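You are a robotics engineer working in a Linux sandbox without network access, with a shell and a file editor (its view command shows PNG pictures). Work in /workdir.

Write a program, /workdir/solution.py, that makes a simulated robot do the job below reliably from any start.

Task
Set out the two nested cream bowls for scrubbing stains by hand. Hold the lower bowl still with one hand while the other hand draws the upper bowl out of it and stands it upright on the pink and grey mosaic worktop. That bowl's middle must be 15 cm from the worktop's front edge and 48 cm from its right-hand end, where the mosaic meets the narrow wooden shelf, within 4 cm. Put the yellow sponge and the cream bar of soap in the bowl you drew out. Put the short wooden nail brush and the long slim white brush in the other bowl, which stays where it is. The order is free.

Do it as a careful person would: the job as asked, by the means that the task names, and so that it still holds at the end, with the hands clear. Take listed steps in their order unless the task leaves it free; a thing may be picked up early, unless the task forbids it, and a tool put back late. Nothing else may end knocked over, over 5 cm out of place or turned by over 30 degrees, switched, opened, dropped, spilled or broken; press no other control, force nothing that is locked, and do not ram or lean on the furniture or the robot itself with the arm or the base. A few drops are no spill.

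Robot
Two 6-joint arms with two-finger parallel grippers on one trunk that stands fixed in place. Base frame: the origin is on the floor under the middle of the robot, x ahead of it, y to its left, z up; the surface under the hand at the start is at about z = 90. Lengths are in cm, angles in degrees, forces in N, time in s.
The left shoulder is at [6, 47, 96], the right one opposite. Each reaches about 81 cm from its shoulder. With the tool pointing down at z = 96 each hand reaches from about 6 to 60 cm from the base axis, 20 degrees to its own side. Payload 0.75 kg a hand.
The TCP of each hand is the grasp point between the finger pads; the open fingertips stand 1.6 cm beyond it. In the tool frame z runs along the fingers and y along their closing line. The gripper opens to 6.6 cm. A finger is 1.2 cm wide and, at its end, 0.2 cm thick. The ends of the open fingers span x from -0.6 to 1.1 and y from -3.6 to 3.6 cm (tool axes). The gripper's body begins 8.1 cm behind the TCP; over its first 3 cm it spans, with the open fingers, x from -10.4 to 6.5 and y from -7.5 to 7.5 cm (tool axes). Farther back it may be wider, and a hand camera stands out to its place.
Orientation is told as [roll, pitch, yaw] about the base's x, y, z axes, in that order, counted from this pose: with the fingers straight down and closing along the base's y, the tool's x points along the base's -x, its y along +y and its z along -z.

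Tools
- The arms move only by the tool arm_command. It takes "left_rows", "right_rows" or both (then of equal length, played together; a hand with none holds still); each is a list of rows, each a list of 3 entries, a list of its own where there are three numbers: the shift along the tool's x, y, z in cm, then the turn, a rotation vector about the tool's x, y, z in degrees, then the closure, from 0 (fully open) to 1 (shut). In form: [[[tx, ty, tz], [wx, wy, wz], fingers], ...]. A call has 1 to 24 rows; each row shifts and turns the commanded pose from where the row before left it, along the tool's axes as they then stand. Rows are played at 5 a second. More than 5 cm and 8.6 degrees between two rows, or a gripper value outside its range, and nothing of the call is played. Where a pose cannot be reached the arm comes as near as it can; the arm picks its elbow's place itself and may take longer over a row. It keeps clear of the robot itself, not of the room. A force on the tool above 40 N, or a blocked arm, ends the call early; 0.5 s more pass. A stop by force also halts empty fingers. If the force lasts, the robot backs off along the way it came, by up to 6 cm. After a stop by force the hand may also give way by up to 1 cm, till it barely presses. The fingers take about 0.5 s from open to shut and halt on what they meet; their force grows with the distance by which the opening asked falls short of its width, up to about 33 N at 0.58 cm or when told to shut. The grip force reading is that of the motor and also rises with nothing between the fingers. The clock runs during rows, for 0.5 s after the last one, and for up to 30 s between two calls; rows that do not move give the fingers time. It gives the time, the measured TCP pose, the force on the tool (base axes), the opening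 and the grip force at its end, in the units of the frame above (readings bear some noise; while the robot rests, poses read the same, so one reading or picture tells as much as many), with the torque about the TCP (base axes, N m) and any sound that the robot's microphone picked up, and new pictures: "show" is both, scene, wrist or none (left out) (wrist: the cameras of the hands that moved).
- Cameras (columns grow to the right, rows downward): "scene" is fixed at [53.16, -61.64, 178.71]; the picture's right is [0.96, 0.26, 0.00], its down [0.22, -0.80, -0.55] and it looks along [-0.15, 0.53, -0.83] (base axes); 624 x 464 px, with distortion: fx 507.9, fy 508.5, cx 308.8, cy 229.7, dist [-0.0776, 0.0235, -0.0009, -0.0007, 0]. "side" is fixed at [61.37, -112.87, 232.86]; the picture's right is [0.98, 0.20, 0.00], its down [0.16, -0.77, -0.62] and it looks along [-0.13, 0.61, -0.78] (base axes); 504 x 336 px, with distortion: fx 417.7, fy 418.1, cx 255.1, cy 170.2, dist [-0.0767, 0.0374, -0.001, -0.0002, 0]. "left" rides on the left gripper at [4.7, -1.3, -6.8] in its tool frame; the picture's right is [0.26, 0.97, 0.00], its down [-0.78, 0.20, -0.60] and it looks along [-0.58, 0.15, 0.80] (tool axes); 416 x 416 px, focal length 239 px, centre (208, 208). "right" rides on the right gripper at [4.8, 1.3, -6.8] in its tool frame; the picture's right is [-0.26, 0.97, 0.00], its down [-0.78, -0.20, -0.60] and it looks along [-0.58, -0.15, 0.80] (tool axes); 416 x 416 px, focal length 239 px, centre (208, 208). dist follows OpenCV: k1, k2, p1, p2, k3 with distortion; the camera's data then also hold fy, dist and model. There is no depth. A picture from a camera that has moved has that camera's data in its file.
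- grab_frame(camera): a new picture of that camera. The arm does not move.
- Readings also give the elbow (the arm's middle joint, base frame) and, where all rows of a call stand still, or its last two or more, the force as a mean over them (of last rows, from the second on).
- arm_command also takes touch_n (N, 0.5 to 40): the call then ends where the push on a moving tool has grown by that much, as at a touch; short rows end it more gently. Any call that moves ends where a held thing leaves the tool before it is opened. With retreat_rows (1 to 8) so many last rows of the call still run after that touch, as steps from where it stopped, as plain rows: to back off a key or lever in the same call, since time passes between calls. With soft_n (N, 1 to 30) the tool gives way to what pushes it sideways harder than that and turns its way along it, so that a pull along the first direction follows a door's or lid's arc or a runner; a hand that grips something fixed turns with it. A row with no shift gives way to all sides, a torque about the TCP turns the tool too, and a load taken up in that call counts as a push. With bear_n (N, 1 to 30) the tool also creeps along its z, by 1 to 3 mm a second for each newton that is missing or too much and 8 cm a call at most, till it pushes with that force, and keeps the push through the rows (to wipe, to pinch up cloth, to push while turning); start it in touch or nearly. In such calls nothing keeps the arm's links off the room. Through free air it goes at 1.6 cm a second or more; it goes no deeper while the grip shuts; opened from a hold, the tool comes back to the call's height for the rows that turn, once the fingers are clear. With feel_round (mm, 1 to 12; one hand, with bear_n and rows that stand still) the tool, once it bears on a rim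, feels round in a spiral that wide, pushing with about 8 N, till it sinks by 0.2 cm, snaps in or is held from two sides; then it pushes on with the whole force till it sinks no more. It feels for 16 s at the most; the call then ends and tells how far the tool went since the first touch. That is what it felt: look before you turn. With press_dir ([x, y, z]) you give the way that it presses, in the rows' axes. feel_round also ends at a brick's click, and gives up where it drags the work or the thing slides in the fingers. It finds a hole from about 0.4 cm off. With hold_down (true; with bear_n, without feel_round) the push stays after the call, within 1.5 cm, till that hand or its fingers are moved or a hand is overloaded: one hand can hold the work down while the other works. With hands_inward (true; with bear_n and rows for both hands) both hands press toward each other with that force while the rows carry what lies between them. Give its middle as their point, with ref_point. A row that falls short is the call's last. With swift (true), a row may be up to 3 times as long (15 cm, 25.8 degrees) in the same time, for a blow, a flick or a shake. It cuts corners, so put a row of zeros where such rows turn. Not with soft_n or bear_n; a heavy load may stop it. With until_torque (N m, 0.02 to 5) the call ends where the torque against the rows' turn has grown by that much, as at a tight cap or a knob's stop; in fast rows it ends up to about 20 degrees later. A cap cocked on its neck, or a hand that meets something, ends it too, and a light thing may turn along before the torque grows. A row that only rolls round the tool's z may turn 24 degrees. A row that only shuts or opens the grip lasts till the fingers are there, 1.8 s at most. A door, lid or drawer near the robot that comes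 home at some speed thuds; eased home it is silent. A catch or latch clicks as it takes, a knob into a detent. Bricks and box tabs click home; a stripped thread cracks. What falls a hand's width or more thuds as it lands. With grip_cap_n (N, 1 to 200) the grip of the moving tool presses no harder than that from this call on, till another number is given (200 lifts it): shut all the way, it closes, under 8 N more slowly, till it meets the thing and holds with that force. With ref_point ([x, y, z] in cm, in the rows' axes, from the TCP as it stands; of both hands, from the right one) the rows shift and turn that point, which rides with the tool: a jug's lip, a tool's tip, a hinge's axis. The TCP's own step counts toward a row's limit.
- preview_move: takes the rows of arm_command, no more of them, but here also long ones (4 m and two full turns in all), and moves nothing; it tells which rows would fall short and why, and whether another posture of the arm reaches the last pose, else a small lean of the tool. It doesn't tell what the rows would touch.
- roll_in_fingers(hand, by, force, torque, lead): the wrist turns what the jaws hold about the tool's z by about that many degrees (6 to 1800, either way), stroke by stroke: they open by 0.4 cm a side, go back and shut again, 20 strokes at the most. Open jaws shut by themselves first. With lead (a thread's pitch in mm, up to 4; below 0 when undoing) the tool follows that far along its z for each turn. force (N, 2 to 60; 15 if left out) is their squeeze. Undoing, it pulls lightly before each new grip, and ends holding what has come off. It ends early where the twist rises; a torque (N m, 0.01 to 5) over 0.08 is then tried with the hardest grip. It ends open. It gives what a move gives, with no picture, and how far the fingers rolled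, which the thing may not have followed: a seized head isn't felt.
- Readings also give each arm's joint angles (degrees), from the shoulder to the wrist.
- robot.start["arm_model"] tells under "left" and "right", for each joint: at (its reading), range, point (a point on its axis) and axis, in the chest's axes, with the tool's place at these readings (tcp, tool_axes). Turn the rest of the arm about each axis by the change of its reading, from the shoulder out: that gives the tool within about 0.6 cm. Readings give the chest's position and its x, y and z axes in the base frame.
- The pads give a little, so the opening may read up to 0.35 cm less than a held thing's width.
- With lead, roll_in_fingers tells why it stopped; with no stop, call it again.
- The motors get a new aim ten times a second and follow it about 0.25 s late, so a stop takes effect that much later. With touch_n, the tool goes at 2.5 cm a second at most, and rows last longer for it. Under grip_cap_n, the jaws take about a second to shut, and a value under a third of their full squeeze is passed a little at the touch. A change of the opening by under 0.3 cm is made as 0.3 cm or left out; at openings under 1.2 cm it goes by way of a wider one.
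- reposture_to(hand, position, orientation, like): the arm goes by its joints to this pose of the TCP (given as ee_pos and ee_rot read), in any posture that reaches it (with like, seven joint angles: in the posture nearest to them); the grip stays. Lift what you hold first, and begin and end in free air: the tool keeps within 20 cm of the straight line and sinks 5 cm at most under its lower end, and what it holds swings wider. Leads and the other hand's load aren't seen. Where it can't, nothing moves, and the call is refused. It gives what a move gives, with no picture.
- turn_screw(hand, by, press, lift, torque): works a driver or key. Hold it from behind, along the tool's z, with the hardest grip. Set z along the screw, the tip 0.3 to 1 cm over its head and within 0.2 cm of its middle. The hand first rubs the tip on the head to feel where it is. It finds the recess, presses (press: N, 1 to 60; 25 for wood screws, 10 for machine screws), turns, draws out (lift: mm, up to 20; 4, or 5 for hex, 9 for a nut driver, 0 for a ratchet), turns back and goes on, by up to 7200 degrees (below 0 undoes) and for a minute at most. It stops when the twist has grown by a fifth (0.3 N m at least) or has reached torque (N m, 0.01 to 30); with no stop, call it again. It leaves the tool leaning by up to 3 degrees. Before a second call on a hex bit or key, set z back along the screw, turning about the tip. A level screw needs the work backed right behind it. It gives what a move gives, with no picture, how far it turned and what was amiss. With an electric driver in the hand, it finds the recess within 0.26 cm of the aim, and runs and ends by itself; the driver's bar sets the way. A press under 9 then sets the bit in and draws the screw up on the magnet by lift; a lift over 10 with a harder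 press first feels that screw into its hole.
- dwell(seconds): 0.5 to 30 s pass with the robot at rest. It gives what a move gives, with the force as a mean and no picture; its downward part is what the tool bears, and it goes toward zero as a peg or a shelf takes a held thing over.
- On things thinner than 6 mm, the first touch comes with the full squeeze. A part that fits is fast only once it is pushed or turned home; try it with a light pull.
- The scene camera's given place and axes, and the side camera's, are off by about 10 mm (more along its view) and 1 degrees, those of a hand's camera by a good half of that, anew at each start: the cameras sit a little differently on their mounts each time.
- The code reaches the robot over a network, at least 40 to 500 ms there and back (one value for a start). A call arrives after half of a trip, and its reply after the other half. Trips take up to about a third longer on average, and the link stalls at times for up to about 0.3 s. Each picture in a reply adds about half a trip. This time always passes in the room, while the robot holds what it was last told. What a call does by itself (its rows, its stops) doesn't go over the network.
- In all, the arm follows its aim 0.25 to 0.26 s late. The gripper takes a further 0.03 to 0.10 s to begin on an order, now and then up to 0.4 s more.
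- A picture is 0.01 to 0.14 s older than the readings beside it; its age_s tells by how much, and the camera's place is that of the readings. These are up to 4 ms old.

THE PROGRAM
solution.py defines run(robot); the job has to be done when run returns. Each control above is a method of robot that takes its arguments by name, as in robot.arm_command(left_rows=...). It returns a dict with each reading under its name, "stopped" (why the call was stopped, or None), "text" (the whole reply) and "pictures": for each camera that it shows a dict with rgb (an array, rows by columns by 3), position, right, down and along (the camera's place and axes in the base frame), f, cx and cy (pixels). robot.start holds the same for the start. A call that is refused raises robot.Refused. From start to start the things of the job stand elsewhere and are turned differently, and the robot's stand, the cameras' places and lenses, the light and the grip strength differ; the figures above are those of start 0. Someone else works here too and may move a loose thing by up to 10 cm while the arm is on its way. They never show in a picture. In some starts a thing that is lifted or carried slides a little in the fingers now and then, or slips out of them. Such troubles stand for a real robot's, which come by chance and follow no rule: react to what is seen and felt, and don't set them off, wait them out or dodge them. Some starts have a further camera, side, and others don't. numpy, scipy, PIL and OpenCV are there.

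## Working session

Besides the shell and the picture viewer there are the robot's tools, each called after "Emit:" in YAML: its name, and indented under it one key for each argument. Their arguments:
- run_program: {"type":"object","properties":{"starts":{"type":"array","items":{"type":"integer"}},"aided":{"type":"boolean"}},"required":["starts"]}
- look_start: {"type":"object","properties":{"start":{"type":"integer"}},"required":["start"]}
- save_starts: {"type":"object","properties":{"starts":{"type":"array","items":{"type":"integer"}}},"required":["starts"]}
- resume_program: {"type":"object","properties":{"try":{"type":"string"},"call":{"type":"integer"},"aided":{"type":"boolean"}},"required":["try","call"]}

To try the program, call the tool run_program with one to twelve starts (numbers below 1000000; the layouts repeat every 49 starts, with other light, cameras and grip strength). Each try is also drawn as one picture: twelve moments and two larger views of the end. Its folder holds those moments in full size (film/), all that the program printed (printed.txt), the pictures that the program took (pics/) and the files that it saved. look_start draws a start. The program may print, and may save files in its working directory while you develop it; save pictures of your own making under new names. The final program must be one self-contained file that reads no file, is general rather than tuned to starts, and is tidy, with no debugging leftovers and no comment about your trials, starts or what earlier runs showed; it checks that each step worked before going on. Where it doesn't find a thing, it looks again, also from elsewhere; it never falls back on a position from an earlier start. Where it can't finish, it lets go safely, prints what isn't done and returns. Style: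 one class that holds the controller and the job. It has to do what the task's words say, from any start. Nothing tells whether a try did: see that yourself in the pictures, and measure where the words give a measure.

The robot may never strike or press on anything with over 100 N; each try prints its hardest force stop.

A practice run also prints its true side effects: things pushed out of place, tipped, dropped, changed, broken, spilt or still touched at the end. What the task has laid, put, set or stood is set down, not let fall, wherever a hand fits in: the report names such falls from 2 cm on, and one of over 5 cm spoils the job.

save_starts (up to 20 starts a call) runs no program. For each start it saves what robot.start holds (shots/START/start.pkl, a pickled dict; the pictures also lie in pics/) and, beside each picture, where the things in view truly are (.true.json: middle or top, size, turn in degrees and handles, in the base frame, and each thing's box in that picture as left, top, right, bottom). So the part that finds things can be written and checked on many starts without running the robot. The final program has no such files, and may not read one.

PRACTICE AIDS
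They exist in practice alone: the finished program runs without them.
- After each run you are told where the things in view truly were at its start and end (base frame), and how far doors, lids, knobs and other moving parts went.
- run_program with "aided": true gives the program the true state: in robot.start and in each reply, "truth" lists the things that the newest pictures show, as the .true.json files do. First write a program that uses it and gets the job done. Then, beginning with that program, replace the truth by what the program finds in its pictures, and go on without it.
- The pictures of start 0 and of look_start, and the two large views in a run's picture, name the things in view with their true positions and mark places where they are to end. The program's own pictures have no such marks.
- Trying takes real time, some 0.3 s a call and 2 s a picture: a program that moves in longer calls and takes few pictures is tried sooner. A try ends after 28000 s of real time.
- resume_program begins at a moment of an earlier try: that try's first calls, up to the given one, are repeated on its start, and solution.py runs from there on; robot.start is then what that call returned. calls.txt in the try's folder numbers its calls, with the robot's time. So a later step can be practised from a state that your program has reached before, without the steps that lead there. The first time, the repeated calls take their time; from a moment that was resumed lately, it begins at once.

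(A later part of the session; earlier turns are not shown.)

```bash
cd /workdir && cat src/c1_colour.py src/c2_room.py
```

```text
# ---------------------------------------------------------------- the things' shapes

def rounded_block(length, width, low, high, corner, chamfer):
    """The corner points of a block along x."""
    angles = np.radians((np.arange(4)[:, None] * 90 + [0, 30, 60, 90]).ravel())
    middles = np.repeat([[1, 1], [-1, 1], [-1, -1], [1, -1]], 4, 0) * [length / 2 - corner, width / 2 - corner]
    ring = np.column_stack([np.cos(angles), np.sin(angles)])
    return np.vstack([np.column_stack([middles + ring * (corner - inset), np.full(16, z)]) for z, inset in
                      ((low, chamfer), (low + chamfer, 0), (high - chamfer, 0), (high, chamfer))])


def circle(radius, z, count=48):
    angles = np.linspace(0, 2 * np.pi, count, endpoint=False)
    return np.column_stack([radius * np.cos(angles), radius * np.sin(angles), np.full(count, z)])


RIM_RADIUS, RIM_HEIGHT, WALL, NEST = 7.45, 6.8, 0.35, 2.5
# A bowl's outside as radius and height.
PROFILE = np.array([[3.3, 0], [3.66, 0.5], [4.16, 1], [4.84, 1.5], [5.37, 2], [5.87, 2.5], [6.24, 3], [6.54, 3.5],
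                    [6.79, 4], [6.98, 4.5], [7.16, 5], [7.3, 5.5], [7.4, 6.1], [RIM_RADIUS, RIM_HEIGHT - 0.05]])
BOWL = np.vstack([circle(*ring) for ring in PROFILE])
# The middle line of the white brush's handle; its head lies toward x.
HANDLE = np.array([[-7.8, -0.1, 0.6], [-5.3, -0.2, 1.0], [-3, -0.33, 1.65], [-1, -0.36, 1.76], [1, -0.29, 1.65], [4, -0.05, 1.4]])
HANDLE_RINGS = HANDLE[:, None] + circle(1, 0, 12)[:, [2, 0, 1]] * [0, 0.62, 0.52]
# The sponge is thicker toward x.
WEDGE = rounded_block(9.2, 5.95, 0, 2.8, 0.3, 0.2)
WEDGE[:, 2] *= 1 + 0.074 * WEDGE[:, 0]

BOWLS = ('lower bowl', 'upper bowl')
ROUND = (*BOWLS, 'stack')
LOPSIDED = ('sponge', 'white brush')
# The turns about its length with which a thing may lie after a fall.
ROLLS = {'sponge': (0, 90), 'nail brush': (0, 180, 90), 'white brush': (0, 90, -90, 180)}
# Each thing as it lies on the worktop: the convex parts that show its colour.
SHAPES = {
    'lower bowl': [BOWL],
    'upper bowl': [BOWL],
    'stack': [BOWL, BOWL + UP * NEST],
    'sponge': [WEDGE],
    'soap': [rounded_block(7.4, 4.6, 0, 2.0, 0.9, 0.45)],
    'nail brush': [rounded_block(9.5, 3.6, 1.4, 3.4, 1.0, 0.35)],
    'white brush': [rounded_block(3.8, 1.3, 0.1, 2.0, 0.1, 0.05) + [5.9, 0, 0]]
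                   + [HANDLE_RINGS[k:k + 2].reshape(-1, 3) for k in range(len(HANDLE) - 1)],
}


def parts_at(kind, place, axes):
    return [part @ axes.T + place for part in SHAPES[kind]]


def silhouette(view, parts, grow=0):
    mask = np.zeros(view['rgb'].shape[:2], np.uint8)
    for part in parts:
        part = part[(part - view['p']) @ view['R'][:, 2] > 0.5]
        if len(part) > 2:
            cv2.fillConvexPoly(mask, cv2.convexHull((8 * project(view, part)).astype(np.int32)), 1, shift=3)
    return cv2.dilate(mask, np.ones((2 * grow + 1, 2 * grow + 1), np.uint8)) > 0


def outline(view, parts):
    """Points on the silhouette of convex parts: their places, their outward directions in the picture, their parts."""
    hulls, points, normals, owners = [], [], [], []
    for owner, part in enumerate(parts):
        part = part[(part - view['p']) @ view['R'][:, 2] > 0.5]
        pixels = project(view, part).astype(np.float32)
        order = cv2.convexHull(pixels, returnPoints=False)[:, 0] if len(part) > 2 else []
        hulls.append(pixels[order])
        for a, b in zip(order, np.roll(order, -1)):
            length = min(np.linalg.norm(pixels[b] - pixels[a]) / 3, np.linalg.norm(part[b] - part[a]) / 0.25)
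            count = int(length + 0.7)
            for share in (np.arange(count) + 0.5) / max(count, 1):
                points.append(part[a] + share * (part[b] - part[a]))
                normals.append(unit((pixels[b] - pixels[a])[::-1] * [1, -1]))
                owners.append(owner)
    points, normals, owners = np.reshape(points, (-1, 3)), np.reshape(normals, (-1, 2)), np.array(owners, int)
    pixels = project(view, points)
    keep = in_picture(view, pixels, 4)
    for other, hull in enumerate(hulls):
        for k in np.flatnonzero(keep & (owners != other) & (len(hull) > 2)):
            keep[k] = cv2.pointPolygonTest(hull, (pixels[k] + normals[k]).tolist(), False) < 0
    return points[keep], normals[keep], owners[keep]


# ---------------------------------------------------------------- finding the things

def chroma(log):
    """Yellowness, redness and brightness of logarithmic colours."""
    red, green, blue = np.moveaxis(log, -1, 0)
    return np.stack([(red + green) / 2 - blue, red - green, green], -1)


def add_colours(view):
    """Give a registered view its colours relative to the grey tiles nearby, and what lies under each pixel."""
    height, width = view['hidden'].shape
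    ground = on_plane(view, rays(view, np.mgrid[:height, :width].reshape(2, -1).T[:, ::-1])).reshape(height, width, 3)
    colour = chroma(blur(view['log'], 0.7))
    row, column = tile_counts(ground)
    inset = 0.5 - np.maximum(abs(row % 1 - 0.5), abs(column % 1 - 0.5))
    mosaic = on_mosaic(ground, -0.2) & (np.linalg.norm(ground - view['p'], axis=-1) < 4.5 * view['p'][2])
    chosen = np.flatnonzero(mosaic & ~view['hidden'] & (inset > 0.22))
    chosen = chosen[np.linspace(0, len(chosen) - 1, 900).astype(int)]
    points, tiles = ground.reshape(-1, 3)[chosen], colour.reshape(-1, 3)[chosen]
    pink = on_pink(points)
    plain = tiles[:, 2] > np.percentile(tiles[:, 2], 85) - 1.3
    plain &= tiles[:, 0] < np.percentile(tiles[plain, 0], 15) + 0.13
    to_pink = np.array([0.04, 0.19, -0.45])
    if min((plain & pink).sum(), (plain & ~pink).sum()) > 30:
        to_pink = np.median(tiles[plain & pink], 0) - np.median(tiles[plain & ~pink], 0)
    grey = tiles - pink[:, None] * to_pink
    usual = np.median(grey[plain], 0)
    trust = plain / (1 + np.sum(((grey - usual) / [0.07, 0.07, 0.5]) ** 2, 1)) ** 2
    coarse = np.clip(ground[6::12, 6::12, None, :2], 0, [DEPTH, FRONT_WIDTH])
    weight = trust * np.exp(-np.sum((coarse - points[:, :2]) ** 2, -1) / 80)
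    field = (weight @ grey + usual) / (weight.sum(-1, keepdims=True) + 1)
    colour = colour - cv2.resize(field.astype(np.float32), (width, height))
    view.update(colour=colour, mosaic=mosaic, grout=inset < 0.13, pink=on_pink(ground, 0.13), to_pink=to_pink,
                hidden=view['hidden'] | (cv2.dilate((colour[..., 2] < -1.05).astype(np.uint8), np.ones((3, 3))) > 0))
    return view


def ramp(value, low, high):
    return np.clip((value - low) / (high - low), 0, 1)


def creaminess(view, kind):
    """How yellowish each pixel is. Cream things turn white where they are overexposed."""
    cream = view['colour'] @ [1, -0.3, 0]
    if kind in ROUND or kind == 'soap':
        cream += 0.3 * ramp(blur(view['rgb'][..., 1], 0.7), 140, 250) * ramp(view['colour'][..., 2], 0, 0.45)
    return cream


def likeness(view, kind):
    """How much each pixel has the thing's colour, from 0 to 1."""
    _, red, bright = np.moveaxis(view['colour'], -1, 0)
    cream = creaminess(view, kind)
    if kind == 'sponge':
        return ramp(cream, 0.45, 0.75)
    if kind == 'nail brush':
        return ramp(cream, 0.1, 0.36) * ramp(red, 0.09, 0.15) * ramp(cream, 0.75, 0.6)
    if kind == 'white brush':
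        pale = bright - 1.5 * red + 2 * np.clip(cream, -0.05, 0.05)
        over_pink = ramp(pale / (1.5 * view['to_pink'][1] - view['to_pink'][2]), -0.65, -0.25)
        return np.where(view['pink'], over_pink, 0.15 + 0.85 * ramp(pale, -0.05, 0.45)) * ramp(cream, 0.2, 0.13)
    return ramp(cream, 0.03, 0.17) * ramp(cream, 0.45, 0.35) * ramp(red, 0.19, 0.13)


def evidence(view, kind, covered):
    """For each pixel: 1 speaks for the thing, -1 against it."""
    votes = 2 * likeness(view, kind).astype(np.float32) - 1
    if kind == 'nail brush':
        bristles = int(1.5 * view['f'][0] / view['p'][2]) * 2 + 1
        votes = cv2.morphologyEx(votes, cv2.MORPH_CLOSE, cv2.getStructuringElement(cv2.MORPH_ELLIPSE, (bristles,) * 2))
    votes = np.where(view['mosaic'], votes, np.minimum(votes, 0) * (kind != 'white brush'))
    if kind == 'white brush':
        votes = np.where(view['grout'], 0.5 * votes, votes)
    if kind in BOWLS:
        covered = covered | (likeness(view, 'sponge') + likeness(view, 'nail brush') > 0.5)
    return np.where(view['hidden'] | covered, 0, votes).astype(np.float32)


def probes(kind):
    """Points inside a thing, and points around it."""
    if kind == 'white brush':
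        x = np.linspace(-7.3, 7.3, 19)
        line = np.column_stack([x, np.interp(x, *HANDLE.T[:2]), np.interp(x, *HANDLE.T[::2]).round(0).clip(0.8, 1.6)])
        return line, np.vstack([line[::2] + [0, 1.7, 0], line[::2] - [0, 1.7, 0], line[[0, -1]] * [1.25, 1, 1]])
    if kind in ROUND:
        top = RIM_HEIGHT + NEST * (kind == 'stack')
        inside = np.vstack([circle(6.8, top - 0.3, 16), circle(3.5, top - 0.3, 8), circle(5.8, 3, 8), circle(3.2, 0.8, 6)])
        return inside, circle(9.2, top - 0.3, 16)
    low, high = SHAPES[kind][0].min(0), SHAPES[kind][0].max(0)
    box = np.stack(np.meshgrid(np.linspace(-1, 1, 5), [-1, 0, 1], [0]), -1).reshape(-1, 3)
    rim = box[abs(box).max(1) == 1]
    return box * (high - 0.6) + UP * (low + high) / 2, rim * (high + 1.5) + UP * (low + high) / 2


def search(views, kind, covers, near=None):
    """The best place and yaw for a thing on the worktop, with a score of 1 for a clear view of it.
    covers holds the parts of other things; near limits the search to the surroundings of a place."""
    scale, pad = 2.5, 25
    low, high = np.array([0.0, 0.0]), np.array([DEPTH - 14, FRONT_WIDTH + 1])
    if near is not None:
        low, high = near[:2] - 11, near[:2] + 11
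    grid = ground_grid(*np.transpose([low - pad / scale, high + pad / scale]), scale)
    inside, around = probes(kind)
    layers = {z: np.zeros(grid.shape[:2], np.float32) for z in inside[:, 2]}
    seen = np.zeros(grid.shape[:2], np.float32)
    for view in views:
        votes = evidence(view, kind, silhouette(view, covers, 2))
        for z in layers:
            points = grid + UP * z
            pixels = project(view, points)
            visible = in_picture(view, pixels) & ((points - view['p']) @ view['R'][:, 2] > 1)
            layers[z] += blur(sample(votes, pixels) * visible, 0.5)
            seen += blur(1.0 * (sample(abs(votes), pixels) * visible > 0), 3) / len(layers)
    rows, columns = np.array(grid.shape[:2]) - 2 * pad

    def mean_at(points, axes):
        shifts = (points @ axes.T * scale).round().astype(int) + pad
        return sum(layers[z][i:i + rows, j:j + columns] for (i, j, _), z in zip(shifts, points[:, 2])) / len(points)

    best = (-1.0, None, 0.0)
    for yaw in [0] if kind in ROUND else range(0, 360, 4) if kind == 'white brush' else range(0, 180, 6):
        axes = turn(UP * yaw)
        within, without = mean_at(inside, axes), mean_at(around, axes)
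        score = (within + np.minimum(within, -without)) / 2
        score = score / np.sqrt(np.maximum(seen[pad:pad + rows, pad:pad + columns], 1))
        i, j = np.unravel_index(score.argmax(), score.shape)
        if score[i, j] > best[0]:
            best = float(score[i, j]), grid[i + pad, j + pad], yaw
    return best


def edges(view, kind, parts, covered, reach):
    """Where the picture shows the parts' outline, at most reach cm from where it is expected.
    Returns the outline's points, directions and parts, the pixels seen, and how many points were in view."""
    points, normals, owners = outline(view, parts)
    pixels = project(view, points)
    gain = view['f'][0] / np.median((np.vstack(parts) - view['p']) @ view['R'][:, 2]).clip(5)
    half = int(2 * max(reach * gain, 1.5)) + 3
    strip = pixels[:, None] + np.arange(-half, half + 1)[:, None] * 0.5 * normals[:, None]
    blocked = view['hidden'] | covered
    if kind == 'white brush':
        profile = np.stack([sample(view['colour'][..., k], strip) for k in range(3)], -1) @ [2, -1.5, 1]
        step, least = abs(profile[:, :-6] - profile[:, 6:]), 0.07
        grout = sample((view['grout'] & view['mosaic']).astype(np.float32), strip) > 0.5
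        step *= np.where(grout[:, 6:] | grout[:, 3:-3], 0.25, 1)
    else:
        profile = sample(creaminess(view, kind), strip)
        step, least = profile[:, :-6] - profile[:, 6:], {'sponge': 0.25, 'nail brush': 0.12}.get(kind, 0.05)
    clear = sample(blocked.astype(np.float32), strip).max(1, initial=0) == 0
    offset, strength = peak_offset(step)
    good = clear & (strength > least) & (abs(offset) < half - 3.5)
    return points[good], normals[good], owners[good], (pixels + normals * offset[:, None] * 0.5)[good], clear.sum()


def fit_outline(views, kind, pose_of, start, leeway, covers=(), reaches=(0.9, 0.5, 0.25)):
    """Refine the numbers from which pose_of makes the (place, axes) of each part. leeway tells how far each may be
    off. Returns them, the share of the outline in view that agrees, and how many of its points do."""
    numbers, leeway = np.array(start, float), np.array(leeway, float)
    covered = [silhouette(view, covers, 2) for view in views]
    for reach in reaches:
        poses = pose_of(numbers)
        parts = [part @ axes.T + place for part, (place, axes) in zip(SHAPES[kind], poses)]
        found = [edges(view, kind, parts, mask, reach) for view, mask in zip(views, covered)]
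        own = []
        for points, _, owners, _, _ in found:
            places, axes = (np.array(column)[owners] for column in zip(*poses))
            own.append(np.einsum('nij,ni->nj', axes, points - places))

        def misfit(trial):
            places, axes = (np.array(column) for column in zip(*pose_of(trial)))
            gaps = []
            for view, local, (_, normals, owners, seen, _) in zip(views, own, found):
                points = np.einsum('nij,nj->ni', axes[owners], local) + places[owners]
                gain = view['f'][0] / np.linalg.norm(points - view['p'], axis=1)
                gaps.append(np.sum((project(view, points) - seen) * normals, 1) / np.hypot(0.6, 0.07 * gain))
            gaps, scale = np.concatenate(gaps), max(1, 3 * reach)
            return np.r_[np.sign(gaps) * scale * np.sqrt(np.log1p((gaps / scale) ** 2)), (trial - start) / leeway]

        fit = least_squares(misfit, numbers, x_scale=leeway, max_nfev=15)
        numbers = fit.x
    agreeing = np.sum(abs(fit.fun[:-len(numbers)]) < 1.1)
    return numbers, agreeing / max(sum(f[-1] for f in found), 12), agreeing


def fit_lying(views, kind, place, yaw, covers=(), slides=(0,)):
    """Refine the place and yaw of a thing that lies on the worktop, on whichever side. slides are the shifts along
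    its length to start from. Returns place and yaw, and the share of the outline that agrees."""
    def fit(roll, flip, slide):
        rolled, points = turn([roll, 0, 0]), np.vstack(SHAPES[kind])
        shift = [0, points[:, 2].max() / 2 * rolled[2, 1], -(points @ rolled[2]).min() if roll else 0]

        def pose_of(numbers):
            level = turn(UP * numbers[2])
            return [(np.r_[numbers[:2], 0] + level @ shift, level @ rolled)] * len(SHAPES[kind])

        start = [*(place + slide * heading(yaw))[:2], yaw + flip]
        return fit_outline(views, kind, pose_of, start, [1, 1, 10], covers)

    fits = []
    for roll in ROLLS.get(kind, (0,)):
        flips = (0, 180) if kind in LOPSIDED or roll % 180 else (0,)
        fits += [fit(roll, flip, slide) for flip in flips for slide in slides]
        numbers, share, _ = max(fits, key=lambda result: result[2] * result[1] ** 0.3)
        if share > 0.62:
            break
    return np.r_[numbers[:2], 0], numbers[2], share


# ---------------------------------------------------------------- room to move

SIZES = {'sponge': np.array([9.2, 5.95, 3.5]), 'soap': np.array([7.4, 4.6, 2.0]),
         'nail brush': np.array([9.5, 3.6, 3.4]), 'white brush': np.array([15.6, 1.9, 2.6])}
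# A bowl's inside as radius and height.
HOLLOW = np.array([[0, 0.95], [3.3, 1.05], [4.25, 1.5], [4.86, 2], [5.38, 2.5], [5.8, 3], [6.13, 3.5], [6.4, 4],
                   [6.8, 5], [7.05, 6.1], [RIM_RADIUS - WALL, RIM_HEIGHT], [RIM_RADIUS, RIM_HEIGHT]])
# Cuts through a finger: how far behind its tip, from and to which x, and how thick.
FINGER_CUTS = np.array([[0, -0.5, 0.5, 0.2], [2.6, -1.44, 1.0, 1.24], [5, -2.3, 1.5, 2.3], [7, -2.8, 2.0, 4.0],
                        [9.7, -2.8, 2.0, 4.2]])


def box_points(*spans):
    return np.stack(np.meshgrid(*spans), -1).reshape(-1, 3)


def bowl_distances():
    """The distance from a bowl's wall, in steps of 0.05 over the radius and the height (from -8)."""
    wall = np.zeros((320, 480), np.uint8)
    cv2.fillPoly(wall, [((np.vstack([[0, 0], PROFILE, HOLLOW[::-1]]) + [0, 8]) * 20).round().astype(np.int32)[:, ::-1]], 1)
    return (distance_transform_edt(1 - wall) - distance_transform_edt(wall)) / 20


def skin(kind):
    """Points spread over a thing's surface."""
    if kind in BOWLS:
        return BOWL[::3]
    if kind == 'white brush':
        x = np.arange(-7.8, 4, 0.3)
        line = np.column_stack([x, np.interp(x, *HANDLE.T[:2]), np.interp(x, *HANDLE.T[::2])])
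        handle = line[:, None] + [[0, -0.6, 0], [0, 0, -0.55], [0, 0.6, 0]]
        return np.vstack([handle.reshape(-1, 3), box_points(np.linspace(4, 7.8, 8), [-0.65, 0.65], [0.1, 2.0])])
    length, width, height = SIZES[kind]
    underside = box_points(np.linspace(-1, 1, 7) * (length / 2 - 1), np.linspace(-1, 1, 5) * (width / 2 - 0.3), [0])
    if kind == 'nail brush':
        return np.vstack([*SHAPES[kind], underside * [1.05, 0.85, 1]])
    return np.vstack([rounded_block(length, width, 0, height, 0.7, 0.25), underside])


BOWL_DISTANCES = bowl_distances()
SKINS = {name: skin(name) for name in (*BOWLS, *SIZES)}


@lru_cache
def gripper_points(width):
    """Points on a gripper that is this far open, in the frame of its fingertips."""
    behind = np.arange(0, 9.6, 0.5)
    low, high, thick = (np.interp(behind, FINGER_CUTS[:, 0], column)[:, None] for column in FINGER_CUTS.T[1:])
    across, outward = np.array([[0, 0.5, 1, 0, 1, 0, 0.25, 0.5, 0.75, 1], [0, 0, 0, 0.5, 0.5, 1, 1, 1, 1, 1]])
    x, y = low + across * (high - low), width / 2 + outward * thick
    finger = np.stack([x, y, 0 * x - behind[:, None]], -1).reshape(-1, 3)
    body = box_points(np.linspace(-10.8, 6.1, 10), np.linspace(-7.5, 7.5, 8), [-9.7, -12.7])
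    camera = box_points([2.4, 4.4, 6.4], [-3, -1, 1, 3], [-7.0])
    return np.vstack([finger, finger * [1, -1, 1], body, camera])


def placed(points, pose):
    return points @ pose[1].T + pose[0]


def composed(pose, local):
    """A pose that is given in the frame of another one."""
    return placed(local[0], pose), pose[1] @ local[1]


def inverse(pose):
    return -pose[0] @ pose[1], pose[1].T


def between(start, end, length):
    """The pose that lies this far from start on the straight way to end."""
    return start[0] + length * unit(end[0] - start[0]), start[1]


def distance(name, pose, points):
    """How far the points are from a thing; less than 0 inside it."""
    local = (points - pose[0]) @ pose[1]
    if name in BOWLS:
        radius, height = np.hypot(local[..., 0], local[..., 1]), local[..., 2] + 8
        return BOWL_DISTANCES[np.minimum(radius * 20, 319).astype(int), np.clip(height * 20, 0, 479).astype(int)]
    excess = abs(local - UP * SIZES[name][2] / 2) - SIZES[name] / 2
    return np.linalg.norm(np.maximum(excess, 0), axis=-1) + np.minimum(excess.max(-1), 0)


def top(name, pose, points):
    """The height of a level thing's upper surface at these points, or 0 beside it."""
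    local = (points - pose[0]) @ pose[1]
    if name in BOWLS:
        radius = np.hypot(local[..., 0], local[..., 1])
        return (np.interp(radius, *HOLLOW.T) + pose[0][2]) * (radius < RIM_RADIUS + 0.1)
    return (SIZES[name][2] + pose[0][2]) * np.all(abs(local[..., :2]) < SIZES[name][:2] / 2 + 0.2, -1)
```

```bash
cd /workdir && cat src/d_control.py src/d2_see.py
```

```text
# ---------------------------------------------------------------- the controller

HANDS = ('left', 'right')
DOWN = np.diag([-1.0, 1.0, -1.0])
FULL_WIDTH = 6.6
# How far friction makes the shoulder and the elbow trail their commands, in degrees, and how far the shoulder
# sags for each cm that the elbow stands out.
FRICTION, SAG = np.array([0.97, 0.2]), 0.05
# Directions in which a hand's camera sees past the fingers.
SIGHT_LINES = np.vstack([box_points(np.linspace(-0.75, 0.75, 6), [-0.75, -0.5, -0.25], [1]),
                         box_points([-0.75, 0, 0.75], [0], [1]), box_points([0], [0.25, 0.5, 0.75], [1])])

# Where the hands look from: the fingertips' place, the outward lean and the yaw from the arm's direction.
LOOKOUTS = {'left': [((8, 58, 21), 0, 0), ((7, 60, 19), -15, 30), ((18, 62, 18), 5, -60), ((12, 42, 21), 0, 40)],
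            'right': [((9, 8, 21), 0, 0), ((2, 8, 19), -15, -15), ((18, 4, 18), 0, 50), ((10, 26, 21), 0, -50)]}
HOLD_TILT = 42
ATTEMPTS = 7
GOAL = np.array([15.0, 48.0, 0.0])
# Which hand brings each thing to which bowl, in this order.
ERRANDS = {'soap': ('left', 'upper bowl'), 'sponge': ('left', 'upper bowl'),
           'nail brush': ('right', 'lower bowl'), 'white brush': ('right', 'lower bowl')}
# How each thing is taken: the heights of the grip's middle and of the fingertips, the openings to come down with,
# the places along the thing, the force, and the opening to let go with.
GRIPS = {'sponge': (1.6, 0.5, (6.6,), (0.6, -0.6, 1.8, -1.8, 3.0), 6, 6.45),
         'soap': (1.1, 0.35, (6.6, 5.8), (0, -1, 1), 12, 5.2),
         'nail brush': (2.4, 0.9, (6.0, 4.8), (0, -1.2, 1.2), 10, 4.2),
         'white brush': (1.5, 0.3, (4.0, 3.0, 2.3), (-1.5, -2.7, 0, 1.5), 15, 2.0)}
# How each thing may lie in a bowl: its slopes, and its distances from the bowl's middle. The long brush has to
# lean on the rim, head down beside the short one.
LAYINGS = {'sponge': ((0, -12, 12), (0,)), 'soap': ((0, -12, 12), (0,)), 'nail brush': ((0, -12, 12), (-0.8, 0.8)),
           'white brush': ((17, 21), (-2.6, -2, -1.3, 0, 1.3, 2, 2.6))}

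# pose and above are the hand's poses at the thing and at the safe height; grip is the hand's pose in the thing's frame.
Grasp = namedtuple('Grasp', 'cost pose opening grip above')
Release = namedtuple('Release', 'cost pose opening spot above')


class Trouble(Exception):
    """A step has failed in a way that the job can't recover from."""


def attitude(lean, yaw):
    """Tool axes: pointing down and turned by yaw, then tilted so that the fingers point along the
    horizontal vector lean, by its length in degrees."""
    return turn(np.cross(lean, UP)) @ turn(UP * yaw) @ DOWN


def lean_and_yaw(axes, about):
    """The inverse of attitude, with the yaw within half a turn of about."""
    flat = axes[:, 2] * [1, 1, 0]
    lean = flat / max(np.linalg.norm(flat), 1e-9) * np.degrees(np.arctan2(np.linalg.norm(flat), -axes[2, 2]))
    upright = turn(np.cross(lean, UP)).T @ axes @ DOWN
    yaw = np.degrees(np.arctan2(upright[1, 0], upright[0, 0]))
    return lean, (yaw - about + 180) % 360 - 180 + about


class Job:
    """Poses are in the worktop's frame: from the mosaic's front right corner, x to the back, y to the left."""

    def __init__(self, robot):
        self.robot = robot
        self.reply = robot.start
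        self.origin, self.axes = np.zeros(3), np.eye(3)
        self.aim, self.sent, self.lead = {}, {}, {}
        self.closure = dict.fromkeys(HANDS, 0.0)
        self.offset = {hand: np.zeros(3) for hand in HANDS}
        self.skew = {hand: np.zeros(3) for hand in HANDS}
        self.located = dict.fromkeys(HANDS, False)
        self.mount, self.mount_fit, self.mount_views = {}, dict.fromkeys(HANDS, 0.0), {hand: [] for hand in HANDS}
        self.fixed = {}
        self.shoulder, self.links = {}, {}
        self.things, self.holder, self.nested = {}, {}, True
        self.insides, self.lost = {}, set()
        self.load, self.grip = dict.fromkeys(HANDS), dict.fromkeys(HANDS)

    # ------------------------------------------------------------ where the hands are

    def read(self, hand):
        """The fingertips' pose as the motors tell it."""
        axes = Rotation.from_euler('xyz', self.reply[hand + '_ee_rot'], degrees=True).as_matrix() @ DOWN
        place = np.array(self.reply[hand + '_ee_pos']) + axes @ TIP
        return (place - self.origin) @ self.axes, self.axes.T @ axes

    def width(self, hand):
        return self.reply[hand + '_gripper_width']

    def wrist(self, hand, place, axes):
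        """From the shoulder to the wrist."""
        return place - axes @ (TIP + UP * self.links[hand][2]) - self.shoulder[hand]

    def skew_axes(self, hand, place, axes):
        """The directions in which the joints' play turns the hand: two level ones and the tool's own."""
        out = unit(self.wrist(hand, place, axes) * [1, 1, 0])
        return np.column_stack([out, np.cross(UP, out), axes[:, 2]])

    def pose(self, hand):
        """The fingertips' pose, corrected by what the hand's camera last showed."""
        place, axes = self.read(hand)
        return place + self.offset[hand], turn(self.skew_axes(hand, place, axes) @ self.skew[hand]) @ axes

    def as_read(self, hand, place, axes):
        """The reading at which the hand truly has this pose."""
        return place - self.offset[hand], turn(-self.skew_axes(hand, place, axes) @ self.skew[hand]) @ axes

    def arm(self, hand, place, axes):
        """For a pose as read: from the shoulder to the elbow, from there to the wrist, and the joints' axis."""
        upper, fore, _ = self.links[hand]
        wrist = self.wrist(hand, place, axes)
        reach, side = np.linalg.norm(wrist), unit(np.cross(UP, wrist))
        rise = np.arccos(np.clip((upper ** 2 + reach ** 2 - fore ** 2) / (2 * upper * reach), -1, 1))
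        elbow = upper * (np.cos(rise) * wrist + np.sin(rise) * np.cross(wrist, side)) / reach
        return elbow, wrist - elbow, side

    def strain(self, hand, place, axes):
        """How awkward a true pose is for the arm: 0 at ease, 1 near the limit of its reach or of its wrist."""
        elbow, forearm, side = self.arm(hand, *self.as_read(hand, place, axes))
        spare = self.links[hand][:2].sum() - np.linalg.norm(elbow + forearm)
        hinge = np.cross(forearm, axes[:, 2])
        bend = np.degrees(np.arctan2(np.linalg.norm(hinge), forearm @ axes[:, 2])) * np.sign(hinge @ side)
        roll = np.degrees(np.arctan2(hinge @ axes[:, 0], hinge @ axes[:, 1]))
        return max(0, (5 - spare) / 4, (38 - bend) / 18, (bend - 105) / 16, (abs(roll) - 120) / 35)

    def facing(self, hand, place):
        """The direction from the hand's shoulder to a place, in degrees."""
        x, y, _ = place - self.shoulder[hand]
        return np.degrees(np.arctan2(y, x))

    # ------------------------------------------------------------ moving

    def take_aim(self, hand):
        """The robot has set its commanded pose to the measured one."""
        self.aim[hand] = self.sent[hand] = self.read(hand)
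        self.lead[hand] = np.zeros(2)

    def row_to(self, hand, place, axes):
        """The row that moves the aim here. The shoulder and the elbow are led on against their friction."""
        wrist = self.wrist(hand, place, axes)
        place = place - unit(wrist) * max(0, np.linalg.norm(wrist) + 0.8 - self.links[hand][:2].sum())
        arms = [self.arm(hand, *pose) for pose in (self.aim[hand], (place, axes))]
        slopes = np.array([[np.arcsin(-unit(link)[2]) for link in arm[:2]] for arm in arms])
        shoulder, forearm = np.degrees(slopes[1] - slopes[0])
        self.lead[hand] = np.clip(self.lead[hand] + 6 * np.array([shoulder, forearm - shoulder]), -FRICTION, FRICTION)
        self.aim[hand] = place, axes
        elbow, _, side = arms[1]
        sag = SAG * elbow @ np.cross(side, UP)
        for pivot, lead in ((elbow, self.lead[hand][1]), (0, self.lead[hand][0] - sag)):
            swing, pivot = turn(side * lead), self.shoulder[hand] + pivot
            place, axes = pivot + swing @ (place - pivot), swing @ axes
        last, last_axes = self.sent[hand]
        self.sent[hand] = place, axes
        shift = place - axes @ TIP - (last - last_axes @ TIP)
        return [(shift @ last_axes).tolist(), turn_vector(last_axes.T @ axes).tolist(), self.closure[hand]]

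    def rows_to(self, hand, goal, goal_axes, step):
        start, axes = self.aim[hand]
        lean, yaw = lean_and_yaw(axes, self.facing(hand, start))
        goal_lean, goal_yaw = lean_and_yaw(goal_axes, self.facing(hand, goal))
        swing = np.hypot(np.linalg.norm(goal_lean - lean), goal_yaw - yaw)
        count = int(max(np.linalg.norm(goal - start) / step, swing / min(6.0, 3 * step + 1))) + 1
        return [self.row_to(hand, start + share * (goal - start),
                            attitude(lean + share * (goal_lean - lean), yaw + share * (goal_yaw - yaw)))
                for share in np.arange(1, count + 1) / count]

    def play(self, hand, path, step=3.0, width=None, rest=0, **options):
        """Take the aim through poses as the motors tell them. False if the robot stopped early."""
        if width is not None:
            self.closure[hand] = float(np.clip(1 - width / FULL_WIDTH, 0, 1))
        rows = [row for pose in path for row in self.rows_to(hand, *pose, step)]
        rows += [[[0, 0, 0], [0, 0, 0], self.closure[hand]]] * rest
        for first in range(0, len(rows), 24):
            self.reply = self.robot.arm_command(**{hand + '_rows': rows[first:first + 24]}, **options)
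            stopped = bool(self.reply['stopped']) or 'out of reach' in self.reply['text']
            if stopped:
                self.take_aim(hand)
                if not self.reply['stopped']:
                    self.row_to(hand, *self.aim[hand])
                break
        if self.grip[hand]:
            self.things[self.load[hand]] = composed(self.pose(hand), inverse(self.grip[hand]))
        return not stopped

    def move(self, hand, *poses, **options):
        """Go through these true poses."""
        return self.play(hand, [self.as_read(hand, *pose) for pose in poses], **options)

    def nudge(self, hand, place, axes, **options):
        """Go to a true pose nearby, allowing for the lag that the hand has now."""
        now, now_axes = self.pose(hand)
        aim, aim_axes = self.aim[hand]
        return self.play(hand, [(aim + place - now, axes @ now_axes.T @ aim_axes)], **options)

    def shift(self, hand, by, **options):
        place, axes = self.pose(hand)
        return self.nudge(hand, place + by, axes, **options)

    def lag(self, hand):
        return self.read(hand)[0] - self.aim[hand][0]

    def settle(self, hand, place, axes, tolerance=0.15, step=1.5):
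        """Go to a true pose and work off the lag of the soft joints. False if something is in the way."""
        for attempt in range(9):
            if np.linalg.norm(place - self.pose(hand)[0]) < tolerance + 0.04 * max(0, attempt - 1):
                return True
            if not self.nudge(hand, place, axes, step=step, rest=1) or np.linalg.norm(self.lag(hand)) > 1.9:
                return False
        return np.linalg.norm(place - self.pose(hand)[0]) < 0.6

    def set_fingers(self, hand, width, rest=2, **options):
        self.play(hand, [], width=width, rest=rest + 1, **options)

    def holding(self, hand):
        name = self.load[hand]
        return name is not None and self.width(hand) > (0.15 if name in BOWLS else 0.3 * SIZES[name][1])

    def let_go(self, hand, width):
        self.load[hand] = self.grip[hand] = None
        self.set_fingers(hand, width, rest=3)

    def lower(self, hand, end):
        """Go toward a true place in small steps, till what the hand holds comes to rest and the hand falls behind."""
        way, length, least = unit(end - self.pose(hand)[0]), 0.8, np.inf
        while self.holding(hand) and (end - self.pose(hand)[0]) @ way > 0.15:
            place, axes = self.aim[hand]
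            if not self.play(hand, [(place + length * way, axes)]):
                return
            behind, length = -self.lag(hand) @ way, 0.4
            least = min(least, behind)
            if behind > least + 0.75:
                self.play(hand, [(place, axes)])
                return

    def withdraw(self, hand, back=0.0):
        """Draw the fingers back along their length, and rise to the safe height."""
        place, axes = self.pose(hand)
        place = place - back * axes[:, 2]
        rise = self.safe_height() - placed(gripper_points(FULL_WIDTH), (place, axes))[:, 2].min()
        if back or rise > 0.8:
            self.move(hand, (place, axes), (place + max(rise, 0) * UP, axes), step=1.5)

    def park(self, hand, lookout=None):
        """Go to a lookout, or as near to it as is comfortable."""
        place, lean, yaw = lookout or LOOKOUTS[hand][0]
        facing = self.facing(hand, np.array(place))
        for back in range(0, 16):
            pose = place - back * heading(facing), attitude(heading(facing) * (lean + 2 * back), facing + yaw)
            if self.strain(hand, *pose) < 0.7:
                break
        self.withdraw(hand)
        self.move(hand, pose, width=FULL_WIDTH)

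    # ------------------------------------------------------------ looking

    def given_view(self, picture):
        axes = np.column_stack([picture['right'], picture['down'], picture['along']])
        return make_view(picture, (np.array(picture['position']) - self.origin) @ self.axes, self.axes.T @ axes)

    def picture(self, camera):
        return self.robot.grab_frame(camera=camera)['pictures'][camera]

    def look(self, hand):
        """A list with the view of the hand's camera at its true pose, which also corrects the hand's pose.
        The list is empty if the mosaic isn't recognised."""
        picture = self.picture(hand)
        place, axes = self.read(hand)
        if self.mount_fit[hand] < 0.97 and len(self.mount_views[hand]) < 8 and self.width(hand) > FULL_WIDTH - 0.1:
            view = self.given_view(picture)
            self.mount_views[hand].append({**view, 'p': (view['p'] - place) @ axes, 'R': axes.T @ view['R']})
            mount, fit = fit_mount(self.mount_views[hand][-3:], self.width(hand))
            if fit > self.mount_fit[hand]:
                self.mount[hand], self.mount_fit[hand] = mount, fit
        mount = self.mount[hand]
        guess, guess_axes = self.pose(hand)
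        view = make_view(picture, guess + guess_axes @ mount['p'], guess_axes @ mount['R'])
        view['hidden'] = finger_mask(mount, self.width(hand))
        view = register(view, view['hidden'] | silhouette(view, self.covers(), 3), 4.5 if self.located[hand] else 9)
        if view is None:
            return []
        true_axes = view['R'] @ mount['R'].T
        true_place = view['p'] - true_axes @ mount['p']
        if np.linalg.norm(true_place - guess) > (2.0 if self.located[hand] else 4.5):
            return []
        self.offset[hand] = true_place - place
        self.skew[hand] = np.linalg.solve(self.skew_axes(hand, place, axes), turn_vector(true_axes @ axes.T))
        self.located[hand] = True
        return [add_colours(view)]

    def set_up(self):
        """Find the worktop in the fixed cameras' pictures and take its frame."""
        start = self.robot.start
        for name in ('scene', 'side'):
            if name not in start['pictures']:
                continue
            picture = start['pictures'][name]
            if not self.fixed:
                self.origin, self.axes = np.zeros(3), np.eye(3)
                self.origin, self.axes = find_worktop(self.given_view(picture), 90.0)
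            given = self.given_view(picture)
            view = register(given, np.zeros(given['rgb'].shape[:2], bool), 3)
            if view is None or view['agreeing'] < 200:
                continue
            if not self.fixed:
                yaw = turn_vector(self.axes @ given['R'] @ view['R'].T)[2]
                self.axes = turn(UP * yaw * (abs(yaw) > 3))
                self.origin[:2] = (picture['position'] - self.axes @ view['p'])[:2]
            self.fixed[name] = view['p'], view['R']
        if not self.fixed:
            raise Trouble('the mosaic worktop was not found')
        chest, chest_axes = np.array(start['chest position']), np.array(start['chest axes'])
        for hand in HANDS:
            model = start['arm_model'][hand]
            joints = np.array([model['point'][1], model['point'][3], model['point'][5], model['tcp']])
            self.shoulder[hand] = (chest + joints[0] @ chest_axes - self.origin) @ self.axes
            self.links[hand] = np.linalg.norm(np.diff(joints, axis=0), axis=1)
            self.take_aim(hand)

    # ------------------------------------------------------------ keeping track of the things

    def fixed_views(self):
        views = [make_view(self.picture(name), *pose) for name, pose in self.fixed.items()]
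        return [add_colours({**view, 'hidden': np.zeros(view['rgb'].shape[:2], bool)}) for view in views]

    def look_from(self, hand, lookout):
        self.park(hand, lookout)
        return self.look(hand)

    def sightings(self, views=()):
        """Ever more views of the worktop, as the free hands go from one lookout to the next."""
        views = list(views)
        for lookouts in zip(*LOOKOUTS.values()):
            for hand, lookout in zip(HANDS, lookouts):
                if not self.load[hand]:
                    views += self.look_from(hand, lookout)
            yield views + self.fixed_views()

    def covers(self, *without):
        """The parts of all things but these and what lies in them."""
        return [part for name, pose in self.things.items() if not {name, self.holder.get(name)} & set(without)
                for part in parts_at(name, *pose)]

    def fit_stack(self, views, place, slid=(0, 0), play=0.02):
        """Update the nested bowls from their outline near this place. The upper one has slid aside by about slid."""
        def pose_of(numbers):
            return [(np.r_[numbers[:2] + share * numbers[2:], 0], np.eye(3)) for share in (0, 1)]

        numbers, share, _ = fit_outline(views, 'stack', pose_of, [*place[:2], *slid], [1, 1, play, play],
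                                        self.covers(*BOWLS))
        if share > 0.4:
            (lower, axes), (upper, _) = pose_of(numbers)
            self.things.update({'lower bowl': (lower, axes), 'upper bowl': (upper + NEST * UP, axes)})
        return share > 0.4

    def fit_thing(self, name, views, place, yaw, slides=(0,)):
        """Update a thing on the worktop from its outline near this place and yaw. What lies in it goes with it."""
        place, yaw, share = fit_lying(views, name, place, yaw, self.covers(name), slides)
        if share < 0.4:
            return False
        was, was_axes = self.things.get(name, (place, np.eye(3)))
        if name not in LOPSIDED and heading(yaw) @ was_axes[:, 0] < 0:
            yaw += 180
        self.things[name] = place, turn(UP * yaw)
        self.holder.pop(name, None)
        for content in self.holder:
            if self.holder[content] == name:
                self.things[content] = self.things[content][0] + place - was, self.things[content][1]
        return True

    def recognise(self, name, views, near=None):
        """Update a thing that these views show on the worktop, or near a given place. False if they don't."""
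        if name in BOWLS and self.nested:
            score, place, _ = search(views, 'stack', self.covers(*BOWLS), near)
            return score > 0.35 and self.fit_stack(views, place)
        score, place, yaw = search(views, name, self.covers(name), near)
        slides = np.arange(-4.5, 5, 1.5) if name == 'white brush' else (0,)
        return score > 0.3 and self.fit_thing(name, views, place, yaw, slides)

    def recognise_bowls(self, views, disturbed):
        """Update the bowls. If the upper one has just been handled, they may be either nested or apart."""
        near = self.things['lower bowl'][0] if 'lower bowl' in self.things else None
        if disturbed:
            covers = self.covers(*BOWLS)
            _, place, _ = search(views, 'lower bowl', covers, near)
            self.nested = fit_lying(views, 'stack', place, 0, covers)[2] > fit_lying(views, 'lower bowl', place, 0, covers)[2]
            self.things.pop('upper bowl', None)
        return self.recognise('lower bowl', views, near) and (self.nested or self.recognise('upper bowl', views))

    def inside(self, bowl, views):
        """The colours across a bowl's opening in the fixed cameras' views; not a number where it is hidden."""
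        points = np.vstack([circle(radius, RIM_HEIGHT, int(16 * radius)) for radius in np.arange(0.5, 6.3, 0.4)])
        colours = []
        for view in views[-len(self.fixed):]:
            pixels = project(view, points + self.things[bowl][0])
            colours.append([sample(np.where(view['colour'][..., 2] < -1.6, np.nan, view['colour'][..., k]), pixels)
                            for k in range(3)])
        return np.array(colours)

    def has_filled(self, bowl, views):
        """Whether a bowl's inside looks different from what it did at the last review."""
        change = abs(self.inside(bowl, views) - self.insides[bowl]) / [[0.12], [0.1], [0.22]]
        return np.mean(np.any(change > 1, axis=1), axis=1).max() > 0.025

    def review(self, handled=None, views=()):
        """Find everything anew after a step. The thing that was handled may have arrived in its bowl."""
        missing = set(SIZES)
        for views in self.sightings(views):
            if not self.recognise_bowls(views, handled == 'upper bowl' and not self.holder):
                continue
            missing = {name for name in SIZES if name in missing and not self.recognise(name, views)} - set(self.holder)
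            if handled in missing and self.has_filled(ERRANDS[handled][1], views):
                self.note_arrival(handled, ERRANDS[handled][1])
                missing.remove(handled)
            if not missing - self.lost:
                break
        else:
            if not self.recognise_bowls(views, False):
                raise Trouble('the bowls were not found standing upright')
        self.insides = {bowl: self.inside(bowl, views) for bowl in BOWLS}
        self.lost = missing
        for name in missing:
            self.things.pop(name, None)

    def note_arrival(self, name, bowl):
        """The thing has come to rest in the bowl, about as the hand had it last."""
        place, axes = self.things[name]
        self.things[name] = min((spot for _, spot in self.spots_in(bowl, name)), key=lambda spot: np.linalg.norm(
            np.r_[(spot[0] - place)[:2], turn_vector(spot[1] @ axes.T) / 10]))
        self.holder[name] = bowl

    def watch_bowl(self, hand, name, play=0.02):
        """Look at a bowl from near by. False if its outline isn't where it was."""
        views, (place, _) = self.look(hand), self.things[name]
        if not self.nested:
            return self.fit_thing(name, views or self.fixed_views(), place, 0)
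        lower, upper = (self.things[bowl][0] for bowl in BOWLS)
        return self.fit_stack(views or self.fixed_views(), lower, (upper - lower)[:2], play)

    def watch(self, hand, name):
        """Look at a loose thing from near by. False if it isn't where it was."""
        was, was_axes = self.things[name]
        if not self.fit_thing(name, self.look(hand) or self.fixed_views(), was, turn_vector(was_axes)[2]):
            return False
        place, axes = self.things[name]
        return np.linalg.norm(place - was) < 1.2 and axes[:, 0] @ was_axes[:, 0] > np.cos(np.radians(10))

    def survey(self):
        """Learn where the hands truly are, and find all the things."""
        views = []
        for hand in HANDS:
            seen = []
            for lookout in np.roll(np.array(LOOKOUTS[hand], object), -1, 0):
                if not seen or self.mount_fit[hand] < 0.8:
                    seen += self.look_from(hand, tuple(lookout))
            if not seen:
                raise Trouble(f"the {hand} hand's camera doesn't show the worktop")
            views += seen
        self.review(views=views)
```

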